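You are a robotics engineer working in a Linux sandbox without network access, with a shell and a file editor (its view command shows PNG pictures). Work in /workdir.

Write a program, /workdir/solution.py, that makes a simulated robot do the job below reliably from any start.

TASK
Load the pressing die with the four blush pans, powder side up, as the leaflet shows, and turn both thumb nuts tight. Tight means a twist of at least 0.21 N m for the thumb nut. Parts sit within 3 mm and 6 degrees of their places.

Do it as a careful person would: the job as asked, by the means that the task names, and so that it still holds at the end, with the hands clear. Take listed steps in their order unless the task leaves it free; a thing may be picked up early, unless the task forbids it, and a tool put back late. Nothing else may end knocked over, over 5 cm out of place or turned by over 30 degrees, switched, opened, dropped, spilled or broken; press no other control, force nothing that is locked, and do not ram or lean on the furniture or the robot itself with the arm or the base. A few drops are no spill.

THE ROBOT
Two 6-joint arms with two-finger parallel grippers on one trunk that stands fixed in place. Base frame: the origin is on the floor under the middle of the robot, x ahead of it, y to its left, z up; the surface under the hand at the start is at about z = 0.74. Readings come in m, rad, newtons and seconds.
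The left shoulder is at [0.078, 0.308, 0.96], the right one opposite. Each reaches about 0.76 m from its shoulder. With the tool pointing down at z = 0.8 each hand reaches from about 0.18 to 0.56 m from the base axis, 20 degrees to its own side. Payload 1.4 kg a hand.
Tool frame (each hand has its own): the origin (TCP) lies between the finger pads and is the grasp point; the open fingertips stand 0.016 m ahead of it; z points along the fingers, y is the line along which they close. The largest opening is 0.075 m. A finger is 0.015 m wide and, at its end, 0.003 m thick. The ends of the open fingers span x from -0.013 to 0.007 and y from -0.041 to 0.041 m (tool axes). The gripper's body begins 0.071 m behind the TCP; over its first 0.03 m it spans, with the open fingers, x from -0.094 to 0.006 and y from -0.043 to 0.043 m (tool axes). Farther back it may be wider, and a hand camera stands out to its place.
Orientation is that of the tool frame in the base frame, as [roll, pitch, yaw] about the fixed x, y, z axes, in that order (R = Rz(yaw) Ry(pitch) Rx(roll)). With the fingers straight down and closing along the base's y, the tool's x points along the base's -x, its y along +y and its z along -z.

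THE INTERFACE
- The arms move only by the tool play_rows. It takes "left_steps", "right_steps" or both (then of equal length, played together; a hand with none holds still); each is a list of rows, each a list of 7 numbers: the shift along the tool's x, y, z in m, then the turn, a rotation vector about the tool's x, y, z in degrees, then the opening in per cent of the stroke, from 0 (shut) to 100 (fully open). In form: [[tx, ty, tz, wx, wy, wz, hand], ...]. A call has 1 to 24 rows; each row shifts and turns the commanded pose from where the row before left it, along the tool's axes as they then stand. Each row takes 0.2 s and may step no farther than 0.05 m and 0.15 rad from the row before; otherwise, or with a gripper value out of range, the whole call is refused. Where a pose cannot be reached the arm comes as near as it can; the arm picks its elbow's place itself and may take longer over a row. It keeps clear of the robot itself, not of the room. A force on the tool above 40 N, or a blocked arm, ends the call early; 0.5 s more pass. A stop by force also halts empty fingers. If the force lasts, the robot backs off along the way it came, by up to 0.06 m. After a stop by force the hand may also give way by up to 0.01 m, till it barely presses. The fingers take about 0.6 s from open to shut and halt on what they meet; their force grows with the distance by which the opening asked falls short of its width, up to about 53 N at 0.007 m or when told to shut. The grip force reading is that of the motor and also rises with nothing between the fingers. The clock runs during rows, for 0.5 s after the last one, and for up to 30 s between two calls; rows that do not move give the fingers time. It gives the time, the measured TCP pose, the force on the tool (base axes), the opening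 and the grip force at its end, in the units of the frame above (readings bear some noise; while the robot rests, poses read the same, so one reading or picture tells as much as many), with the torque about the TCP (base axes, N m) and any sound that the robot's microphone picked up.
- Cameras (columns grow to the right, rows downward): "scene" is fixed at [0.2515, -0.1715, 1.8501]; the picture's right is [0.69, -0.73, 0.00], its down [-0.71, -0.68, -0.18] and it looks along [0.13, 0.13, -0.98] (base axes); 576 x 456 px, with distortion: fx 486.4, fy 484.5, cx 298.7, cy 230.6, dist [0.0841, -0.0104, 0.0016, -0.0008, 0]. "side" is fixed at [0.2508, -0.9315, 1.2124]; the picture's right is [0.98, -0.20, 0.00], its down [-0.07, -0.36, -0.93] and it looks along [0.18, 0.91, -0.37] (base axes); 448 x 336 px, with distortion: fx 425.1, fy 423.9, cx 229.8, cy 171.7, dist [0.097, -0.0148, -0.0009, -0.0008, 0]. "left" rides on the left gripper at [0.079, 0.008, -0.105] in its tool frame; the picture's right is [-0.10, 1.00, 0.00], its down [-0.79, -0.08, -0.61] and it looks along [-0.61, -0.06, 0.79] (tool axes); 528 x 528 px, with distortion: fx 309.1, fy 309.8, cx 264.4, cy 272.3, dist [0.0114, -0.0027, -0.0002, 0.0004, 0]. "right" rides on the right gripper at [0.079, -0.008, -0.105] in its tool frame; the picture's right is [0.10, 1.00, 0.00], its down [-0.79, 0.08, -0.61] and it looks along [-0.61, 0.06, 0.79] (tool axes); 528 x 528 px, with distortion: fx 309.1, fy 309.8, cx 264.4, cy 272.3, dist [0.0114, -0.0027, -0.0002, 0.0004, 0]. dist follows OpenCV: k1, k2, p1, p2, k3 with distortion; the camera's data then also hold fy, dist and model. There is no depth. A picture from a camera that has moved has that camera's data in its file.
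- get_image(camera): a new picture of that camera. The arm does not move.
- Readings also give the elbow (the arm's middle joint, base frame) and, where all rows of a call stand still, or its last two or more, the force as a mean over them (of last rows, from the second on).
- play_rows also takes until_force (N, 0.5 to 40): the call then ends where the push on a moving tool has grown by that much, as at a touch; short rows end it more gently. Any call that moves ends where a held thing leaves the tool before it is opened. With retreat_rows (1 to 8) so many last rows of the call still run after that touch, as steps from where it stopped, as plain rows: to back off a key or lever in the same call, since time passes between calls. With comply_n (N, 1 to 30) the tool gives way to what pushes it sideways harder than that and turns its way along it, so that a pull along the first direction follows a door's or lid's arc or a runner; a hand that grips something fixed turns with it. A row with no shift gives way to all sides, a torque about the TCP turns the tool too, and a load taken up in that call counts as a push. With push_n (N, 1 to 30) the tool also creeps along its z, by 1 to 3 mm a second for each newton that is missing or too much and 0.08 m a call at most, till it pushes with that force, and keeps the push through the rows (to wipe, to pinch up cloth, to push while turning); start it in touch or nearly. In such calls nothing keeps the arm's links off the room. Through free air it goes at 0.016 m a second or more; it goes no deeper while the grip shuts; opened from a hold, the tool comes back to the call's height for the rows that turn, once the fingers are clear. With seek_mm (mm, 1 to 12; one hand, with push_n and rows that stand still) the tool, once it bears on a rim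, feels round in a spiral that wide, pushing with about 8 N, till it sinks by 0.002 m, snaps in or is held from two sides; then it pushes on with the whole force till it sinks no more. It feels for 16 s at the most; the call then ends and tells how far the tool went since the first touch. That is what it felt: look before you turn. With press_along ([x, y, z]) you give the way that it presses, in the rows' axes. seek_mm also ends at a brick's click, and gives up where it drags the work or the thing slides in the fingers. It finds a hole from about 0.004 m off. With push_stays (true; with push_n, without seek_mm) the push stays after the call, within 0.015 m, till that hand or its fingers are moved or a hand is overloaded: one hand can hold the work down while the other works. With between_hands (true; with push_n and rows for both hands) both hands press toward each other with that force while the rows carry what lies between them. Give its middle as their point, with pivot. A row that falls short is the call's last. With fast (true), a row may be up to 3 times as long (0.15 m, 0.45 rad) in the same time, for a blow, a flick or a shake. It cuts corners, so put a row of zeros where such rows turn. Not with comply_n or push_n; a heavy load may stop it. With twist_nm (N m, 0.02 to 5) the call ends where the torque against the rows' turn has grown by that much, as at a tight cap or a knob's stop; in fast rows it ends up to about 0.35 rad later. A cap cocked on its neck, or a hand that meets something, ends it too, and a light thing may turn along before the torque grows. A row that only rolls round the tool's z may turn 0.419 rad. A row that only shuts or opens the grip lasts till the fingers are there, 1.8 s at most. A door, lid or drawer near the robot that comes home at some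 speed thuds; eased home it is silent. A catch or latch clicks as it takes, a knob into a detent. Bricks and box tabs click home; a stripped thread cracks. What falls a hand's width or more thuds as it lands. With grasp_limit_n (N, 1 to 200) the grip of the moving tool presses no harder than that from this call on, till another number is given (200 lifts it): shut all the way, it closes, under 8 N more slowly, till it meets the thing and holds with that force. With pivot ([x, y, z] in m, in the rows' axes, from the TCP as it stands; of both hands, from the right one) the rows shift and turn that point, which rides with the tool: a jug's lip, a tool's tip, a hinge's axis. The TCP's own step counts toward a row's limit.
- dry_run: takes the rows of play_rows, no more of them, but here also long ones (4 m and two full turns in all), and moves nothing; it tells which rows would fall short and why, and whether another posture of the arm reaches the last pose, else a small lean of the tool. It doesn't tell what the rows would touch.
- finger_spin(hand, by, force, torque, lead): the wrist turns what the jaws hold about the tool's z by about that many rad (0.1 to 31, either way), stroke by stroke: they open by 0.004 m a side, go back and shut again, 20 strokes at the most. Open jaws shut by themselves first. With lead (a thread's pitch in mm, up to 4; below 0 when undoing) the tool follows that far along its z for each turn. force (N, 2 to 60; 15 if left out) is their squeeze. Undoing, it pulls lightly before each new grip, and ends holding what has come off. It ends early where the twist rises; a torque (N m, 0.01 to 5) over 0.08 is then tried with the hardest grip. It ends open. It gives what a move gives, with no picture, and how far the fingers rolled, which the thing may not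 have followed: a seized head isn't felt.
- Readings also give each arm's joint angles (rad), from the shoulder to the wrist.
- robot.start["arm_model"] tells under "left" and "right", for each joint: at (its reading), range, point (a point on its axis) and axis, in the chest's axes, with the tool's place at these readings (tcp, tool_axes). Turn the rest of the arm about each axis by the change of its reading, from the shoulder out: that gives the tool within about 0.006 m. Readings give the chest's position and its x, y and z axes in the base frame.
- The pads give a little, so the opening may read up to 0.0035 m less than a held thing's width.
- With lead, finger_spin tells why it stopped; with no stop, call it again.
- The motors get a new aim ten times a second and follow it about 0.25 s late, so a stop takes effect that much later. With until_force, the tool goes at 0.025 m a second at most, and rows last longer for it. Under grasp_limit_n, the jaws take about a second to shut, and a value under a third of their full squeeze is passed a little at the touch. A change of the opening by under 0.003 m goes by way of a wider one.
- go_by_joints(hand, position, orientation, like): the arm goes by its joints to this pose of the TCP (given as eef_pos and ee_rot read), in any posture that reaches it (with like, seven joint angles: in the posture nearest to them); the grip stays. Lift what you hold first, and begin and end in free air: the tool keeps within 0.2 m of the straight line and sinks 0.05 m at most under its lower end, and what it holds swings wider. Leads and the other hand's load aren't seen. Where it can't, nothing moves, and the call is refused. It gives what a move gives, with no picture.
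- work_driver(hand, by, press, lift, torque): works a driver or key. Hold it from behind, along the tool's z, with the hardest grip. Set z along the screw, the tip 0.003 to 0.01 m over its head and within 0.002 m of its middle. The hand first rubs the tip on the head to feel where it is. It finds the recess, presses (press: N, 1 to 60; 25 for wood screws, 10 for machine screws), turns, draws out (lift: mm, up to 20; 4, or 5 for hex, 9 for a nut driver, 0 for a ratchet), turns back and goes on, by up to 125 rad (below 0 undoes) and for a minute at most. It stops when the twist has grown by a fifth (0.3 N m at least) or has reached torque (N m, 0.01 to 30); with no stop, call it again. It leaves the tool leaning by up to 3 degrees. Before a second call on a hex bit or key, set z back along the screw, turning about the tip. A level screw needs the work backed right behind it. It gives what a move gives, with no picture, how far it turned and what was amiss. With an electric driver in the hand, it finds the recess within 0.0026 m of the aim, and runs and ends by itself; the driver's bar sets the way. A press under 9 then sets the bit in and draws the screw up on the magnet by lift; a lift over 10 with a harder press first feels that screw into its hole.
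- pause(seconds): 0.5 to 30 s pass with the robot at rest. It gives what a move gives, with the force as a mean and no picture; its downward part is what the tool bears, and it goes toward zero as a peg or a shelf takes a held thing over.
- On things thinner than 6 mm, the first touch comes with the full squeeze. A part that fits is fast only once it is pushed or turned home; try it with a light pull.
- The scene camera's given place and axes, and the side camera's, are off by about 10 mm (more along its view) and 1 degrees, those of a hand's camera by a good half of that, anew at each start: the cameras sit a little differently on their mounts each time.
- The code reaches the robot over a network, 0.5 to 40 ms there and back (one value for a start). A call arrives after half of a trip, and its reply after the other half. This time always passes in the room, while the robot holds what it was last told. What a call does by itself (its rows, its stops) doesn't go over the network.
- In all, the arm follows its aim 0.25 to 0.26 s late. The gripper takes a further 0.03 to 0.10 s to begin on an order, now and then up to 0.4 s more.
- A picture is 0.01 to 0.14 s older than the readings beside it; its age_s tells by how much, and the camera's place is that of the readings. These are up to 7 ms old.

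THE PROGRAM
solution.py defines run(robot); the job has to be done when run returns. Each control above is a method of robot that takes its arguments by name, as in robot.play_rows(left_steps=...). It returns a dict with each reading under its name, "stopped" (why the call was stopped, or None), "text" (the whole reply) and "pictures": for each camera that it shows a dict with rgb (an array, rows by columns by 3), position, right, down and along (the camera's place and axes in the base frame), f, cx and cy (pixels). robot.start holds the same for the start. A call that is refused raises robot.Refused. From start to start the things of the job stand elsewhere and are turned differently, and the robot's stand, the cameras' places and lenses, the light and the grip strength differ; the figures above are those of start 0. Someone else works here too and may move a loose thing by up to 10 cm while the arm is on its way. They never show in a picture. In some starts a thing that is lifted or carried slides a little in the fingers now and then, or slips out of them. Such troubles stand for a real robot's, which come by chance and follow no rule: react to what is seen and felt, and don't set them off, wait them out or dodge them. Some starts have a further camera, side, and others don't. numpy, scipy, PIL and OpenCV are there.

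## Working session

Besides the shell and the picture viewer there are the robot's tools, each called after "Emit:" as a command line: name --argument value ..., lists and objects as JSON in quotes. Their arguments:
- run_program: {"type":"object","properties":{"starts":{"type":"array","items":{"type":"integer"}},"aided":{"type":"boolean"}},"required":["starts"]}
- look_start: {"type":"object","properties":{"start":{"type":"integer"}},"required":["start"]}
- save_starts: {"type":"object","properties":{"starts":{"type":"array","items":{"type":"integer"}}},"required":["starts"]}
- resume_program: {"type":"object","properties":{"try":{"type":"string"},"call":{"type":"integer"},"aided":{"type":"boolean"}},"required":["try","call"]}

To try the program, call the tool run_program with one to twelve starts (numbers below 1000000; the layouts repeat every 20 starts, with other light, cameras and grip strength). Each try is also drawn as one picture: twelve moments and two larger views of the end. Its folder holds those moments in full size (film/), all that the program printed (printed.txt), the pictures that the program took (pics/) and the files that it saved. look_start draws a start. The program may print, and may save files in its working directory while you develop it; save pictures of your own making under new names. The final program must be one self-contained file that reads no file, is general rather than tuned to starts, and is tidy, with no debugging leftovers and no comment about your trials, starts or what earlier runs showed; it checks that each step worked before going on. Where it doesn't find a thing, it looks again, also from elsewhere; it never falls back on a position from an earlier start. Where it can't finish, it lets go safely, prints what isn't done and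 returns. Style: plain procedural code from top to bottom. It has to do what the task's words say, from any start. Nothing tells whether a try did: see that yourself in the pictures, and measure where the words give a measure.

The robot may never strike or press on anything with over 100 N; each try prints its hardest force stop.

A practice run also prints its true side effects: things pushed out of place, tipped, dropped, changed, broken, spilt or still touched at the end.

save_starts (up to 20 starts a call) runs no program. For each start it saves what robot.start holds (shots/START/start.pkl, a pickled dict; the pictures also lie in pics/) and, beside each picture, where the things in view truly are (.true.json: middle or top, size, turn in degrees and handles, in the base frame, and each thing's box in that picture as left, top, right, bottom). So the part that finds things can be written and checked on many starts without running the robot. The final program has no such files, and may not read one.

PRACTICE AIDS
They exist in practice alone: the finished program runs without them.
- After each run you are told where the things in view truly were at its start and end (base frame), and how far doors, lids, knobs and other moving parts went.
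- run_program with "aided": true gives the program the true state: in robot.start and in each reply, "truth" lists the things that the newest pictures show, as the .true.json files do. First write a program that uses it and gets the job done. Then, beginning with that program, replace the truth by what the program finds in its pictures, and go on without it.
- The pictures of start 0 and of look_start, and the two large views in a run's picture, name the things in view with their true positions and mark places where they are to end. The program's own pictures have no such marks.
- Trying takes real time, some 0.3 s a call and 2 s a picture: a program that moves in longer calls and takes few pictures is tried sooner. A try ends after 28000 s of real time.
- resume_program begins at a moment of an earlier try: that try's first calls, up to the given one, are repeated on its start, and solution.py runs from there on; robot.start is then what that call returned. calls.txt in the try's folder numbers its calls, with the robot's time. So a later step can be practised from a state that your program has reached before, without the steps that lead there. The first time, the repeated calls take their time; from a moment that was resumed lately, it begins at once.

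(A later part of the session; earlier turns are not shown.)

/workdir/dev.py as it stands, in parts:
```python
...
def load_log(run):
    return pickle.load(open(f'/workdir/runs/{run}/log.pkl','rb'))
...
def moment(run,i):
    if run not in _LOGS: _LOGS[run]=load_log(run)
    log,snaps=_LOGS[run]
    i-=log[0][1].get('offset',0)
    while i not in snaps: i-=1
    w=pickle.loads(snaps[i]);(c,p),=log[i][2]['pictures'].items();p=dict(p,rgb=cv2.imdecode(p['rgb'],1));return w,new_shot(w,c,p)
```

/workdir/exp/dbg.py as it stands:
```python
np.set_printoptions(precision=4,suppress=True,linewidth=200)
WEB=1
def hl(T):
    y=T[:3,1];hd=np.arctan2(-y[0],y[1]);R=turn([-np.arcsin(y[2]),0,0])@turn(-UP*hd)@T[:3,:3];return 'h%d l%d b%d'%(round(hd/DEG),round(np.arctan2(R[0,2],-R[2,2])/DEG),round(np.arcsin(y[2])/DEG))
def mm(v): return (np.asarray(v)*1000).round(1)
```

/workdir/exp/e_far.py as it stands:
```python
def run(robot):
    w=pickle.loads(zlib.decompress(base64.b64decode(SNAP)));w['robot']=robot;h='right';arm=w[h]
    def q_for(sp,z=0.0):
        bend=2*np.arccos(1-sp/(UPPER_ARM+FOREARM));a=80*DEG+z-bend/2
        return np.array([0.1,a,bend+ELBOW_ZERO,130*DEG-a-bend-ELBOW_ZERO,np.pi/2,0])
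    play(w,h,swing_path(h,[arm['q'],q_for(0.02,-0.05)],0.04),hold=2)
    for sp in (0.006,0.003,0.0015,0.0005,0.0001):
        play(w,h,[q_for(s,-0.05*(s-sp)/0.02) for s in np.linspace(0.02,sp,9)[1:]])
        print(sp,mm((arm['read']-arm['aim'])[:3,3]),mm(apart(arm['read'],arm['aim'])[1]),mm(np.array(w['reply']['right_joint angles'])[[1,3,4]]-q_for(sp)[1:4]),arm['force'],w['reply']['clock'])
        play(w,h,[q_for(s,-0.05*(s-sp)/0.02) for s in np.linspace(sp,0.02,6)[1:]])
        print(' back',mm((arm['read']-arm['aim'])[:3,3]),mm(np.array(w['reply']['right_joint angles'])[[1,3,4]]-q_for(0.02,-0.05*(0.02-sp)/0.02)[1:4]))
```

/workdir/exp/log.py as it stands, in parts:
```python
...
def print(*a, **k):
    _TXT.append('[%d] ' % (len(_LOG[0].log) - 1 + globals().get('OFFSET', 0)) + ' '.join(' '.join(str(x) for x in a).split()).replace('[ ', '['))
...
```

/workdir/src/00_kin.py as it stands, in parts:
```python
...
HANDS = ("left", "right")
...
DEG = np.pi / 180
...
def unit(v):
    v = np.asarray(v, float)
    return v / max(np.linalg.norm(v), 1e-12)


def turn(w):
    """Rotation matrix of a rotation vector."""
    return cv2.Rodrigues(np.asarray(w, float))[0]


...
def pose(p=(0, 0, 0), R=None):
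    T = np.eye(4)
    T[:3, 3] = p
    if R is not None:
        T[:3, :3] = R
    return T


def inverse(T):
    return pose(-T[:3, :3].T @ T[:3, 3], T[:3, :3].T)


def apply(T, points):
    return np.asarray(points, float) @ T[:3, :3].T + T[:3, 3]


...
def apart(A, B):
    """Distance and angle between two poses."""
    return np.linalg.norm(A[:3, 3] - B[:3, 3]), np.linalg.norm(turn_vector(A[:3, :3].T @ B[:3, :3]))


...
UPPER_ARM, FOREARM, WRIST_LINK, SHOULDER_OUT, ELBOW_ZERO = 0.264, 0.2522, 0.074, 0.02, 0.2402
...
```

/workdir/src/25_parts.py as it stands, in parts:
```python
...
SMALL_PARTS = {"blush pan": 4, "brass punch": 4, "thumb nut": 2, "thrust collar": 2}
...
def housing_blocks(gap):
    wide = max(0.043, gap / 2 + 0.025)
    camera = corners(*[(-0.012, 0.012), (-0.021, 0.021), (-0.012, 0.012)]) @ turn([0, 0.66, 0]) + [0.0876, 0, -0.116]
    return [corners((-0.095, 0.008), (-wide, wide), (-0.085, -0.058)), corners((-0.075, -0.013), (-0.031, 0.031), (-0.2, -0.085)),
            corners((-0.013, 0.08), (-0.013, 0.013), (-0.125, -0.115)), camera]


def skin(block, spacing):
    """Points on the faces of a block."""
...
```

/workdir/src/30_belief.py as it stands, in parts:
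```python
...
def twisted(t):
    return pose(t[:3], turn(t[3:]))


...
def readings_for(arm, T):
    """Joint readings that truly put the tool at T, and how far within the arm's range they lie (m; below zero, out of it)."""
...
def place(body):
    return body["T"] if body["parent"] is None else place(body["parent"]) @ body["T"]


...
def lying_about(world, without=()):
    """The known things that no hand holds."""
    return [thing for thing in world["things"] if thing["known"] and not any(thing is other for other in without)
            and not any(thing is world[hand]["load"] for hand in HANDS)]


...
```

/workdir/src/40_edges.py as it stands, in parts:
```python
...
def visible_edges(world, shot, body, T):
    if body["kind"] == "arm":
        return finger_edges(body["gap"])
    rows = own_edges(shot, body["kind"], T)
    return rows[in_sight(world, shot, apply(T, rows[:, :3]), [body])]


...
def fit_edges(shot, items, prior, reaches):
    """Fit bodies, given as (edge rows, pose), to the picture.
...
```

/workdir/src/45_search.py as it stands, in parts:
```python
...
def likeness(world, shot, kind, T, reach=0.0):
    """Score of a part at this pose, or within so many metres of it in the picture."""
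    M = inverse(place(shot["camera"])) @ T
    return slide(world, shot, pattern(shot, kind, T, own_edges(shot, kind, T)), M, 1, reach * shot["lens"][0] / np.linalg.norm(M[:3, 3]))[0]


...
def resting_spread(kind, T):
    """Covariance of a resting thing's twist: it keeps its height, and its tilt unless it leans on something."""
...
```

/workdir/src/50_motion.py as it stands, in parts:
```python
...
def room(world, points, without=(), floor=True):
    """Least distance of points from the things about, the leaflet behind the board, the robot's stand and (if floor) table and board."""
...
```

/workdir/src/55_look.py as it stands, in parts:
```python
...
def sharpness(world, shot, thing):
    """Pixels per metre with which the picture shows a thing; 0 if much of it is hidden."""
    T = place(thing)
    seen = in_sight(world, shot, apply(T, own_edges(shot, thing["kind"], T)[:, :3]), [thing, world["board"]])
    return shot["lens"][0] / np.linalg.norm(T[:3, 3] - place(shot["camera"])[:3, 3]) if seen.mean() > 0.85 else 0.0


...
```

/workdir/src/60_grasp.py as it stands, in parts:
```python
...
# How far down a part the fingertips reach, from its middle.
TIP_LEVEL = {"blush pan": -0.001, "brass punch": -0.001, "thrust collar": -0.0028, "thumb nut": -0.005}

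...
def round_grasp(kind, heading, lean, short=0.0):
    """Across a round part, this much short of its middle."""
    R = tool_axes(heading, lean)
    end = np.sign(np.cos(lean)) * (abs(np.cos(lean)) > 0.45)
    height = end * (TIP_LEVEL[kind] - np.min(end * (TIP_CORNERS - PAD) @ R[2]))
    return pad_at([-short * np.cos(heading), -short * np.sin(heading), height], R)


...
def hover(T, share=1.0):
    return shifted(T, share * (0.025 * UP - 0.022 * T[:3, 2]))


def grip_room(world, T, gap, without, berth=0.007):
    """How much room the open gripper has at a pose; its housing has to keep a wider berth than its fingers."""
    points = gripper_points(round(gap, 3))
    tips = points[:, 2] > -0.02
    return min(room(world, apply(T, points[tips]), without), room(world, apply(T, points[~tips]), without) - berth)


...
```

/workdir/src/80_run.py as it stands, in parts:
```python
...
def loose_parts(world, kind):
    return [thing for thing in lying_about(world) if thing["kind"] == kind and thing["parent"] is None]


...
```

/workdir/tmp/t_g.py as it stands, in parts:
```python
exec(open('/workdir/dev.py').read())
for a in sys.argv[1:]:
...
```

View /workdir/tmp/a.png

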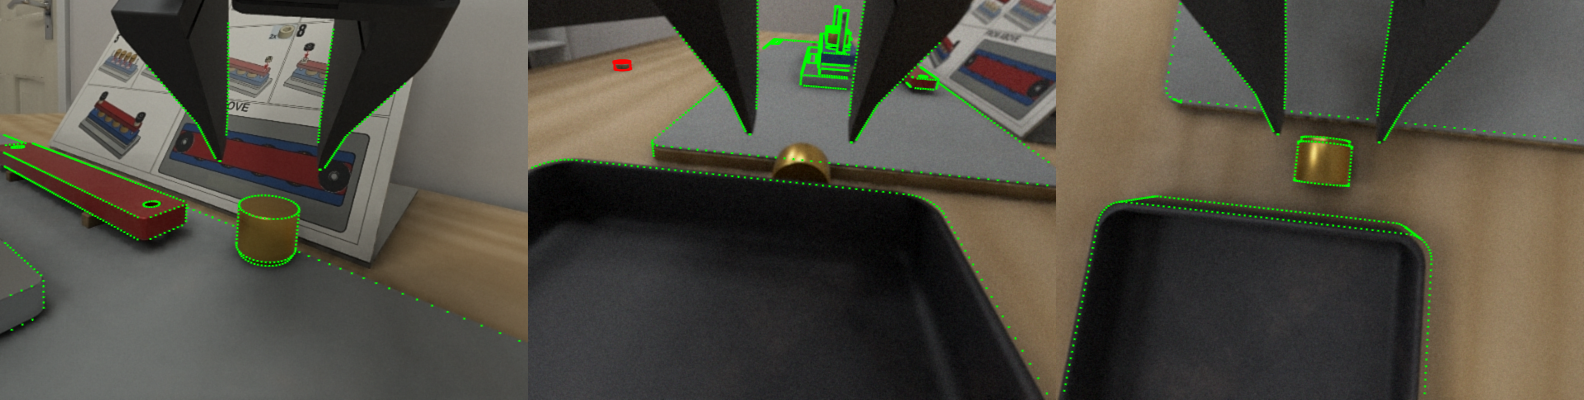

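```bash
cd /workdir && cat > tmp/t_end.py <<'P'
exec(open('/workdir/dev.py').read())
log,_=load_log('025_start45')
print([round(log[i][2]['right_joint angles'][3]-ELBOW_ZERO,3) for i in (270,272,273,274,275,276)])
FL=pose(R=turn([np.pi,0,0]))
def ends(w,sh,th):
    o=[]
    for T in (place(th),place(th)@FL):
        for r in (5,2.5):
            e=visible_edges(w,sh,th,T)
            tw,_,_,s=fit_edges(sh,[(e,T)],resting_spread(th['kind'],T)/4+np.diag([.001]*3+[0]*3)**2,(r,2.5));T=T@twisted(tw[0])
        o.append((s[0],likeness(w,sh,th['kind'],T)))
    return np.subtract(*o)
up=[]
for run in sys.argv[1:]:
    log,snaps=load_log(run);ly=[]
    for i in sorted(snaps):
        if i>420: break
        w=pickle.loads(snaps[i])
        if i>28 and not any(t['kind']=='brass punch' and t['known'] and t['parent'] is None and min(apart(place(t),w[h]['T'])[0] for h in HANDS)<.08 for t in w['things']): continue
        w,sh=moment(run,i)
        for th in loose_parts(w,'brass punch'):
            s=sharpness(w,sh,th);T=place(th)
            if s>900:
                d=ends(w,sh,th);v=unit(apply(inverse(T),place(sh['camera'])[:3,3]))[2]
                if T[2,2]>.99: up.append((s,v,*d))
                else: ly.append('%d s%d v%.1f ax%s %.2f %.2f'%(i,s/100,v,''.join('+0-'[1-int(np.sign(round(a*1.3)))] for a in T[:3,2]),*d))
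    print(run,'; '.join(ly[:24]))
up=np.array(up)
for a,b in((900,1300),(1300,1700),(1700,4000)):
    u=up[(up[:,0]>a)&(up[:,0]<=b)];print(a,len(u),np.percentile(u[:,2],[0,5,50]).round(2),np.percentile(u[:,3],[0,5,50]).round(2))
P
OMP_NUM_THREADS=1 python3 tmp/t_end.py 025_start42 025_start45 025_start47 022_start44 019_start30 019_start49 | cut -c1-1000
```

```text
[0.406, 0.24, 0.275, 0.233, 0.27, 0.294]
025_start42 5 s9 v-0.2 ax0-0 0.07 0.04; 7 s10 v0.4 ax0-0 0.12 0.10; 9 s13 v-0.1 ax0-0 0.11 0.04; 260 s11 v-0.7 ax0-0 -0.16 -0.07; 314 s16 v1.0 ax0-+ 0.17 0.16; 319 s18 v0.7 ax0+0 0.08 0.05; 322 s15 v-0.0 ax0-0 0.19 0.07; 337 s16 v0.0 ax0-0 0.25 0.08; 350 s16 v0.0 ax0-0 0.25 0.06; 379 s16 v0.0 ax0-0 0.23 0.09; 392 s16 v0.0 ax0-0 0.24 0.08; 405 s16 v0.0 ax0-0 0.21 0.08
025_start45 343 s17 v-0.0 ax0-0 0.25 0.08; 345 s19 v0.0 ax0-0 0.20 0.10; 362 s19 v0.1 ax--0 0.17 0.11; 364 s17 v1.0 ax--0 0.33 0.19; 366 s18 v1.0 ax--0 0.42 0.27
025_start47 199 s18 v0.8 ax-00 -0.07 0.07; 203 s19 v-0.9 ax+00 -0.16 -0.05; 207 s13 v0.8 ax-00 0.00 0.04; 209 s14 v0.8 ax-00 -0.01 -0.01; 214 s13 v0.8 ax-00 0.17 0.05; 296 s18 v0.9 ax-00 0.09 0.05; 298 s19 v1.0 ax-00 0.07 0.09; 315 s15 v-1.0 ax00- 0.34 0.17; 317 s18 v-0.3 ax00- 0.11 0.06; 319 s19 v-0.2 ax00- 0.02 0.03; 334 s15 v-0.1 ax-+0 0.26 0.15; 337 s16 v0.1 ax-+0 0.25 0.14; 339 s18 v0.1 ax-+0 0.22 0.13
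022_start44 
019_start30 
019_start49 5 s10 v0.9 ax-0+ 0.21 0.13; 13 s9 v1.0 ax-0+ 0.41 0.17; 188 s12 v0.6 ax-0+ 0.38 0.30; 216 s17 v0.7 ax-0+ 0.20 0.13; 218 s19 v0.7 ax-0+ 0.23 0.14; 243 s10 v0.0 ax00+ 0.02 0.07; 245 s11 v-0.0 ax00+ 0.08 0.19; 272 s18 v-0.1 ax+0+ -0.03 -0.02; 274 s18 v-0.1 ax+0+ 0.03 -0.01; 278 s18 v-0.1 ax+0+ -0.02 -0.02; 280 s18 v-0.1 ax+0+ -0.05 -0.03; 282 s20 v-0.2 ax+0+ -0.04 -0.10
900 30 [0.04 0.08 0.23] [0.05 0.06 0.12]
1300 11 [-0.03 -0.01  0.37] [-0.   -0.    0.18]
1700 52 [-0.1   0.2   0.33] [-0.06  0.1   0.21]
```

```bash
cd /workdir && cat > tmp/t_far.py <<'P'
exec(open('/workdir/dev.py').read())
w,sh=moment('025_start46',116);th=loose_parts(w,'blush pan')[0];T=place(th)
others=[o for o in lying_about(w) if o['kind'] in SMALL_PARTS]
for l in (44,46,48,50,52):
    P=pose(T[:3,3])@round_grasp('blush pan',3*DEG,l*DEG)
    print(l,mm(readings_for(w['right'],P)[1]),mm(readings_for(w['right'],hover(P))[1]),mm(grip_room(w,P,.045,others,0)),mm(room(w,apply(P,skin(housing_blocks(.045)[3],.01)),others)))
for run in ('025_start42','025_start45','025_start46','025_start47','022_start44','019_start30','019_start41','019_start49'):
    w,_=moment(run,116);print(run,[(mm(w[h]['errors'][[3,12,14]])) for h in HANDS],mm(place(w['board'])[:2,3]))
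P
OMP_NUM_THREADS=1 python3 tmp/t_far.py
```

```text
44 -19.9 -6.2 -6.6 16.5
46 -12.6 -1.0 -6.4 11.6
48 -6.0 7.0 -5.3 6.6
50 -1.9 14.7 -2.4 1.6
52 4.6 22.2 -3.4 -3.4
025_start42 [array([-28.9,  -6.3,   2.5]), array([21.4,  6.3,  5.4])] [549.   90.9]
025_start45 [array([50.6,  6.7, -0.2]), array([62.4, 12.5,  0.2])] [546.4 137.4]
025_start46 [array([ 0.7, -1.6, -0.4]), array([-24.2,  -5.4,   2.6])] [551.1  -8.5]
025_start47 [array([31. ,  3.4,  0.4]), array([-4.3, -2.1,  2.6])] [547.2  41.6]
022_start44 [array([54. , 11. ,  0.5]), array([36.5,  6.7, -0.3])] [548.5 -65.8]
019_start30 [array([11.2,  2.1,  1.1]), array([47.4, 11. , -0.5])] [549.5  87.6]
019_start41 [array([-7. , -2.2,  1.5]), array([46.7,  8.8,  1.4])] [548.9  34.9]
019_start49 [array([65.2,  8.1, -0. ]), array([53.8,  6.3,  0.5])] [544.5  92.2]
```

```bash
cd /workdir && ls && wc -l src/*.py && cat build.sh
```

```text
__pycache__
build.sh
calib.py
dev.py
ev.py
exp
kin2.py
kinfit.py
mont.py
out.sh
pics
resume.sh
runs
shots
show.py
solution.py
src
start0
tab.py
tmp
   133 src/00_kin.py
    37 src/10_cam.py
    94 src/20_shapes.py
   106 src/25_parts.py
   205 src/30_belief.py
   166 src/40_edges.py
   318 src/45_search.py
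   154 src/50_motion.py
   117 src/55_look.py
   192 src/60_grasp.py
   120 src/65_handle.py
   141 src/70_insert.py
   157 src/75_nuts.py
   133 src/80_run.py
  2073 total
#!/bin/bash
cd /workdir; cat src/*.py exp/dbg.py "$@" exp/log.py > solution.py; python3 -m py_compile solution.py
```

```bash
cd /workdir && cat src/00_kin.py src/10_cam.py src/20_shapes.py src/25_parts.py
```

```text
import functools
import itertools

import cv2
import numpy as np
from scipy.linalg import block_diag
from scipy.spatial import cKDTree
from scipy.spatial.transform import Rotation

HANDS = ("left", "right")
SIDE = {"left": 1.0, "right": -1.0}
UP = np.array([0.0, 0.0, 1.0])
DEG = np.pi / 180


# ---------------------------------------------------------------- poses

def unit(v):
    v = np.asarray(v, float)
    return v / max(np.linalg.norm(v), 1e-12)


def turn(w):
    """Rotation matrix of a rotation vector."""
    return cv2.Rodrigues(np.asarray(w, float))[0]


def turn_vector(R):
    return Rotation.from_matrix(R).as_rotvec()


def pose(p=(0, 0, 0), R=None):
    T = np.eye(4)
    T[:3, 3] = p
    if R is not None:
        T[:3, :3] = R
    return T


def inverse(T):
    return pose(-T[:3, :3].T @ T[:3, 3], T[:3, :3].T)


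def apply(T, points):
    return np.asarray(points, float) @ T[:3, :3].T + T[:3, 3]


def shifted(T, d):
    return pose(T[:3, 3] + d, T[:3, :3])


def blend(A, B, s):
    w = turn_vector(B[:3, :3] @ A[:3, :3].T)
    return pose(A[:3, 3] + s * (B[:3, 3] - A[:3, 3]), turn(s * w) @ A[:3, :3])


def apart(A, B):
    """Distance and angle between two poses."""
    return np.linalg.norm(A[:3, 3] - B[:3, 3]), np.linalg.norm(turn_vector(A[:3, :3].T @ B[:3, :3]))


def wrap(a):
    return (a + np.pi) % (2 * np.pi) - np.pi


def tool_axes(heading, lean, bank=0.0):
    """Fingers down, leaning toward the heading; with no bank they close along a level line."""
    return turn(UP * heading) @ turn([bank, 0, 0]) @ turn([0, -lean, 0]) @ np.diag([-1.0, 1.0, -1.0])


# ---------------------------------------------------------------- arm model

UPPER_ARM, FOREARM, WRIST_LINK, SHOULDER_OUT, ELBOW_ZERO = 0.264, 0.2522, 0.074, 0.02, 0.2402
WRIST_TO_TCP = np.array([0.044, 0.0, 0.1663])
JOINT_LOW = np.array([-2.58, -1.535, 0.035, -1.535, 0.035, -2.059])
JOINT_HIGH = np.array([3.01, 2.059, 3.054, 1.535, 3.106, 2.059])


def arm_root(hand):
    return np.array([0.06, 0.3 * SIDE[hand], 0.96])


def forward(hand, q):
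    """Tool pose, and a point and the axis of each joint."""
    s = SIDE[hand]
    out = np.array([np.cos(q[0]), -s * np.sin(q[0]), 0.0])
    n = np.array([-out[1], out[0], 0.0])
    a, b, c = q[1], q[1] + q[2] - ELBOW_ZERO, q[1] + q[2] + q[3]
    shoulder = arm_root(hand) + SHOULDER_OUT * out
    elbow = shoulder + UPPER_ARM * (np.sin(a) * out + np.cos(a) * UP)
    knuckle = elbow + FOREARM * (np.sin(b) * out + np.cos(b) * UP)
    d = np.sin(c) * out + np.cos(c) * UP
    e = np.sin(c) * UP - np.cos(c) * out
    wrist = knuckle + WRIST_LINK * d
    swing, roll = s * (q[4] - np.pi / 2), -s * q[5]
    z = np.cos(swing) * d + np.sin(swing) * n
    y = np.cos(swing) * n - np.sin(swing) * d
    R = np.column_stack([np.sin(roll) * y - np.cos(roll) * e, np.cos(roll) * y + np.sin(roll) * e, z])
    points = np.array([arm_root(hand), shoulder, elbow, knuckle, wrist, wrist])
    return pose(wrist + R @ WRIST_TO_TCP, R), points, np.array([-s * UP, n, n, n, s * e, -s * z])


def jacobian(hand, q):
    T, points, axes = forward(hand, q)
    return np.vstack([np.cross(axes, T[:3, 3] - points).T, axes.T])


def joints_for(hand, T):
    """Joint angles for a tool pose, and the length that the arm has to spare."""
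    s = SIDE[hand]
    x, z = T[:3, 0], T[:3, 2]
    wrist = T[:3, 3] - T[:3, :3] @ WRIST_TO_TCP - arm_root(hand)
    azimuth = np.arctan2(wrist[1], wrist[0])
    out = np.array([np.cos(azimuth), np.sin(azimuth), 0.0])
    n = np.array([-out[1], out[0], 0.0])
    c = np.pi - np.arctan2(z @ out, -z[2])
    d = np.sin(c) * out + np.cos(c) * UP
    e = np.sin(c) * UP - np.cos(c) * out
    r, h = wrist @ out - SHOULDER_OUT - WRIST_LINK * np.sin(c), wrist[2] - WRIST_LINK * np.cos(c)
    span = np.hypot(r, h)
    bend = np.arccos(np.clip((span ** 2 - UPPER_ARM ** 2 - FOREARM ** 2) / (2 * UPPER_ARM * FOREARM), -1, 1))
    a = np.arctan2(r, h) - np.arctan2(FOREARM * np.sin(bend), UPPER_ARM + FOREARM * np.cos(bend))
    swing = np.arcsin(np.clip(z @ n, -1, 1))
    y = np.cos(swing) * n - np.sin(swing) * d
    roll = np.arctan2(x @ y, -x @ e)
    q = [-s * azimuth, a, bend + ELBOW_ZERO, c - a - bend - ELBOW_ZERO, np.pi / 2 + s * swing, -s * roll]
    return np.array(q), UPPER_ARM + FOREARM - span


def reachable(hand, T, spare=0.006, margin=0.05):
    q, left_over = joints_for(hand, T)
    return left_over >= spare and bool(np.all(q > JOINT_LOW + margin) and np.all(q < JOINT_HIGH - margin))


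# ---------------------------------------------------------------- cameras

def project(lens, points):
    """Pixels of points that are given in the camera's own axes."""
    f, fy, cx, cy, k1, k2, p1, p2, k3 = lens
    z = np.maximum(points[..., 2], 1e-4)
    x, y = np.clip(points[..., 0] / z, -1.5, 1.5), np.clip(points[..., 1] / z, -1.5, 1.5)
    r2 = x * x + y * y
    gain = 1 + r2 * (k1 + r2 * (k2 + r2 * k3))
    return np.stack([cx + f * (x * gain + 2 * p1 * x * y + p2 * (r2 + 2 * x * x)),
                     cy + fy * (y * gain + 2 * p2 * x * y + p1 * (r2 + 2 * y * y))], -1)


def sight_lines(lens, pixels):
    """Directions of pixels in the camera's own axes."""
    K = np.array([[lens[0], 0, lens[2]], [0, lens[1], lens[3]], [0, 0, 1]])
    xy = cv2.undistortPoints(np.asarray(pixels, float).reshape(-1, 1, 2), K, np.array(lens[4:])).reshape(-1, 2)
    return np.column_stack([xy, np.ones(len(xy))])


def lens_of(picture):
    dist = list(picture.get("dist", [])) + [0.0] * 5
    return (picture["f"], picture.get("fy", picture["f"]), picture["cx"], picture["cy"], *dist[:5])


def stated_pose(picture):
    axes = np.column_stack([picture["right"], picture["down"], picture["along"]])
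    return pose(picture["position"], Rotation.from_matrix(axes).as_matrix())


def sample(image, pixels):
    pixels = np.asarray(pixels, np.float32)
    if pixels.ndim == 2:
        return sample(image, pixels[None])[0]
    return cv2.remap(image, pixels[..., 0], pixels[..., 1], cv2.INTER_LINEAR, borderMode=cv2.BORDER_REPLICATE)


# ---------------------------------------------------------------- shapes

def slab(half, z, corner=0.001, at=(0.0, 0.0), holes=(), rims=(1.0, 1.0), gap=0.003):
    """A plate with round corners and holes, with sample points along its lower and upper rim."""
    inner = np.array(half) - corner
    points, normals, lengths = [], [], []
    for k in range(4):
        out, across = np.round([np.cos(k * np.pi / 2), np.sin(k * np.pi / 2)]), np.round([-np.sin(k * np.pi / 2), np.cos(k * np.pi / 2)])
        length = 2 * inner[1 - k % 2]
        count = int(round(length / gap))
        for i in range(count):
            points.append(out * half + across * length * ((i + 0.5) / count - 0.5))
            normals.append(out)
            lengths.append(length / count)
        count = 0 if corner < 0.0035 else 4 if corner < 0.009 else 12
        for a in (k + (np.arange(count) + 0.5) / max(count, 1)) * np.pi / 2:
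            normals.append(np.array([np.cos(a), np.sin(a)]))
            points.append((out + across) * inner + corner * normals[-1])
            lengths.append(corner * np.pi / 2 / count)
    for x, y, r in holes:
        count = 20 if r < 0.008 else 40
        for a in np.arange(count) * 2 * np.pi / count:
            normals.append(-np.array([np.cos(a), np.sin(a)]))
            points.append([x, y] - r * normals[-1])
            lengths.append(2 * np.pi * r / count)
    points, normals, lengths = np.array(points) + at, np.array(normals), np.array(lengths)[:, None]
    ones = np.ones_like(lengths)
    rim = [np.hstack([points, height * ones, normals[:, ::-1] * [-1, 1] * lengths, 0 * ones, weight * ones])
           for height, weight in zip(z, rims) if weight > 0]
    return {"half": np.array(half), "z": z, "corner": corner, "at": np.array(at), "holes": holes,
            "rim": np.vstack(rim) if rim else np.zeros((0, 7))}


def disc(radius, z, at=(0.0, 0.0), bore=0.0, rims=(1.0, 1.0)):
    return slab((radius, radius), z, radius, at, [(0.0, 0.0, bore)] if bore else [], rims)


def outside_flat(solid, xy, holes=True):
    """Distance from a solid's outline, below zero within it."""
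    xy = xy - solid["at"]
    d = np.abs(xy) - (solid["half"] - solid["corner"])
    d = np.hypot(np.maximum(d[..., 0], 0), np.maximum(d[..., 1], 0)) + np.minimum(np.maximum(d[..., 0], d[..., 1]), 0) - solid["corner"]
    for x, y, r in solid["holes"] if holes else ():
        d = np.maximum(d, r - np.hypot(xy[..., 0] - x, xy[..., 1] - y))
    return d


def outside(solid, points):
    flat = outside_flat(solid, points[..., :2])
    tall = np.maximum(solid["z"][0] - points[..., 2], points[..., 2] - solid["z"][1])
    return np.hypot(np.maximum(flat, 0), np.maximum(tall, 0)) + np.minimum(np.maximum(flat, tall), 0)


def hidden_by(solid, points, eye, grow):
    """Which points a solid, grown by so much, hides from the eye."""
    low = np.append(solid["at"] - solid["half"], solid["z"][0]) - grow
    high = np.append(solid["at"] + solid["half"], solid["z"][1]) + grow
    hidden = np.zeros(len(points), bool)
    if high[2] <= low[2]:
        return hidden
    ray = eye - points + 1e-12
    a, b = (low - points) / ray, (high - points) / ray
    enter, leave = np.maximum(np.minimum(a, b).max(1), 0), np.minimum(np.maximum(a, b).min(1), 1)
    hit = np.flatnonzero(enter < leave)
    if len(hit):
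        s = enter[hit, None] + (leave - enter)[hit, None] * np.linspace(0, 1, 14)
        hidden[hit] = (outside_flat(solid, points[hit, None, :2] + s[..., None] * ray[hit, None, :2]) < grow).any(1)
    return hidden


def edges_of(shape, eye):
    """Edge samples of a shape that the eye sees: point, tangent (as long as the sample) and weight."""
    rows = [solid["rim"] for solid in shape]
    for solid in shape:
        (z0, z1), r = solid["z"], solid["corner"]
        count = int((z1 - z0) / 0.002)
        for signs in ((1, 1), (1, -1), (-1, 1), (-1, -1)) if count else ():
            middle = solid["at"] + (solid["half"] - r) * signs
            away = eye[:2] - middle
            if np.hypot(*away) < 1.5 * r:
                continue
            for a in np.arctan2(away[1], away[0]) + np.array([1, -1]) * np.arccos(r / np.hypot(*away)):
                normal = np.array([np.cos(a), np.sin(a)])
                if np.all(normal * signs >= 0):
                    upright = np.tile([*(middle + r * normal), 0, 0, 0, (z1 - z0) / count, 1], (count, 1))
                    upright[:, 2] = z0 + (z1 - z0) * (np.arange(count) + 0.5) / count
                    rows.append(upright)
    rows = np.vstack(rows)
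    seen = np.ones(len(rows), bool)
    for solid in shape:
        seen &= ~hidden_by(solid, rows[:, :3], eye, -0.00012)
    return rows, seen

# ---------------------------------------------------------------- the parts and the gripper

TABLE, BOARD_TOP = 0.74, 0.752
PLATFORM, POST_TOP = 0.022, 0.0897
POSTS = (-0.098, 0.098)
POCKETS = (-0.063, -0.021, 0.021, 0.063)
PLATES = ("nest plate", "guide plate", "pressure bar")
SMALL_PARTS = {"blush pan": 4, "brass punch": 4, "thumb nut": 2, "thrust collar": 2}


def plate(half_width, half_height, post_hole, pocket):
    holes = [(0.0, y, post_hole) for y in POSTS] + [(0.0, y, pocket) for y in POCKETS if pocket]
    return [slab((half_width, 0.112), (-half_height, half_height), 0.003, holes=holes)]


SHAPES = {
    "board": [slab((0.144, 0.309), (-0.012, 0.0), 0.0085, rims=(0, 1), gap=0.006),
              slab((0.0066, 0.0353), (0.0, 0.0002), 0.0001, (-0.132, 0.26), rims=(0, 1))],
    "die": [slab((0.045, 0.12), (0.001, 0.014), 0.003, rims=(0.4, 0.7)),
            slab((0.023, 0.1118), (0.014, PLATFORM), 0.002, rims=(0.4, 0.7)),
            slab((0.0061, 0.0401), (0.014, 0.0142), 0.0001, (-0.0345, 0.0), rims=(0, 1))]
    + [disc(0.004, (PLATFORM, 0.067), (0.0, y), rims=(0, 0)) for y in POSTS]
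    + [disc(0.00385, (0.067, POST_TOP), (0.0, y), rims=(0, 1)) for y in POSTS],
    "nest plate": plate(0.025, 0.003, 0.00436, 0.0163),
    "guide plate": plate(0.025, 0.007, 0.00443, 0.01725),
    "pressure bar": plate(0.015, 0.006, 0.0043, 0),
    "blush pan": [disc(0.016, (-0.0048, 0.0048), rims=(0.5, 0)), disc(0.0154, (-0.005, 0.005), rims=(0, 1))],
    "brass punch": [disc(0.0165, (-0.01, 0.013)), disc(0.0148, (-0.013, -0.01), rims=(1, 0))],
    "thrust collar": [disc(0.01, (-0.005, 0.005), bore=0.0044)],
    "thumb nut": [disc(0.0147, (-0.0045, 0.0085), bore=0.004), disc(0.008, (-0.0085, -0.0045), bore=0.004, rims=(1, 0))],
    "tray": [slab((0.09, 0.095), (-0.0175, 0.0175), 0.012)],
}

# Sections of a finger: tool z, the x of its back and front edge, and its thickness.
FINGER = np.array([[16.6, -6, 5.1, 3.0], [5, -16.5, 5.2, 5.0], [-11, -31, 5.3, 7.8], [-30, -52, 5.4, 15.7],
                   [-47, -80, 5.5, 21.5], [-63, -94, 6, 23]]) / 1000
# Lines of a finger that stand out in the hand's camera: x, y from the pad, z.
FINGER_LINES = [np.array(line) / 1000 for line in (
    [[5.11, 3.2, 15], [5.17, 4.95, 5], [5.24, 6.7, -5], [5.27, 7.8, -11], [5.33, 11.5, -20], [5.39, 15.65, -30], [5.47, 20.6, -42]],
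    [[-8.16, 0.25, 14], [-15.53, 0.18, 6], [-24.45, 0.59, -4], [-34.59, 1.34, -15], [-45.42, 2.07, -27]],
    [[5.11, 0.9, 16.63], [5.11, 1.9, 16.63]])]
STROKE = 0.0755


def corners(xs, ys, zs):
    return np.array([[x, y, z] for z in zs for y in ys for x in xs])


def finger_blocks(gap):
    """The fingers as convex blocks of eight corners, in the tool's axes."""
    return [np.vstack([corners((back, front), (side * gap / 2, side * (gap / 2 + thick)), [z]) for z, back, front, thick in pair])
            for side in (1, -1) for pair in zip(FINGER, FINGER[1:])]


def housing_blocks(gap):
    wide = max(0.043, gap / 2 + 0.025)
    camera = corners(*[(-0.012, 0.012), (-0.021, 0.021), (-0.012, 0.012)]) @ turn([0, 0.66, 0]) + [0.0876, 0, -0.116]
    return [corners((-0.095, 0.008), (-wide, wide), (-0.085, -0.058)), corners((-0.075, -0.013), (-0.031, 0.031), (-0.2, -0.085)),
            corners((-0.013, 0.08), (-0.013, 0.013), (-0.125, -0.115)), camera]


def skin(block, spacing):
    """Points on the faces of a block."""
    cube = block.reshape(2, 2, 2, 3)
    steps = [np.linspace(0, 1, 2 + int(np.linalg.norm(np.diff(cube, axis=k), axis=-1).max() / spacing)) for k in range(3)]
    points = np.einsum("ai,bj,ck,ijkd->abcd", *[np.column_stack([1 - s, s]) for s in steps], cube)
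    on_face = np.ones(points.shape[:3], bool)
    on_face[1:-1, 1:-1, 1:-1] = False
    return points[on_face]


def finger_edges(gap):
    rows = []
    for side in (1, -1):
        for line in FINGER_LINES:
            line = (line + [0, gap / 2, 0]) * [1, side, 1]
            for a, b in zip(line, line[1:]):
                count = 2 + int(np.linalg.norm(b - a) / 0.002)
                rows += [[*(a + (b - a) * (i + 0.5) / count), *((b - a) / count), 1.0] for i in range(count)]
    return np.array(rows)


def extent(kind):
    """Half the size of a part along its own axes, and the middle of that box."""
    low = np.min([[*(solid["at"] - solid["half"]), solid["z"][0]] for solid in SHAPES[kind]], 0)
    high = np.max([[*(solid["at"] + solid["half"]), solid["z"][1]] for solid in SHAPES[kind]], 0)
    return (high - low) / 2, (high + low) / 2


def surface(kind):
    """Points on a part's outside."""
    points = []
    for solid in SHAPES[kind]:
        outline = slab(solid["half"], solid["z"], solid["corner"], rims=(1, 0), gap=0.006)["rim"][:, :2]
        outline = outline[::2] if kind in SMALL_PARTS else outline
        (z0, z1), rings = solid["z"], []
        rings += [(1.0, z) for z in np.linspace(z0, z1, 2 + int((z1 - z0) / 0.004))]
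        rings += [(scale, z) for z in (z0, z1) for scale in (0.25, 0.5, 0.75)]
        points += [np.column_stack([scale * outline + solid["at"], np.full(len(outline), z)]) for scale, z in rings]
    return np.vstack(points)


HALF = {kind: extent(kind)[0] for kind in SHAPES}
SURFACE = {kind: surface(kind) for kind in SHAPES}
```

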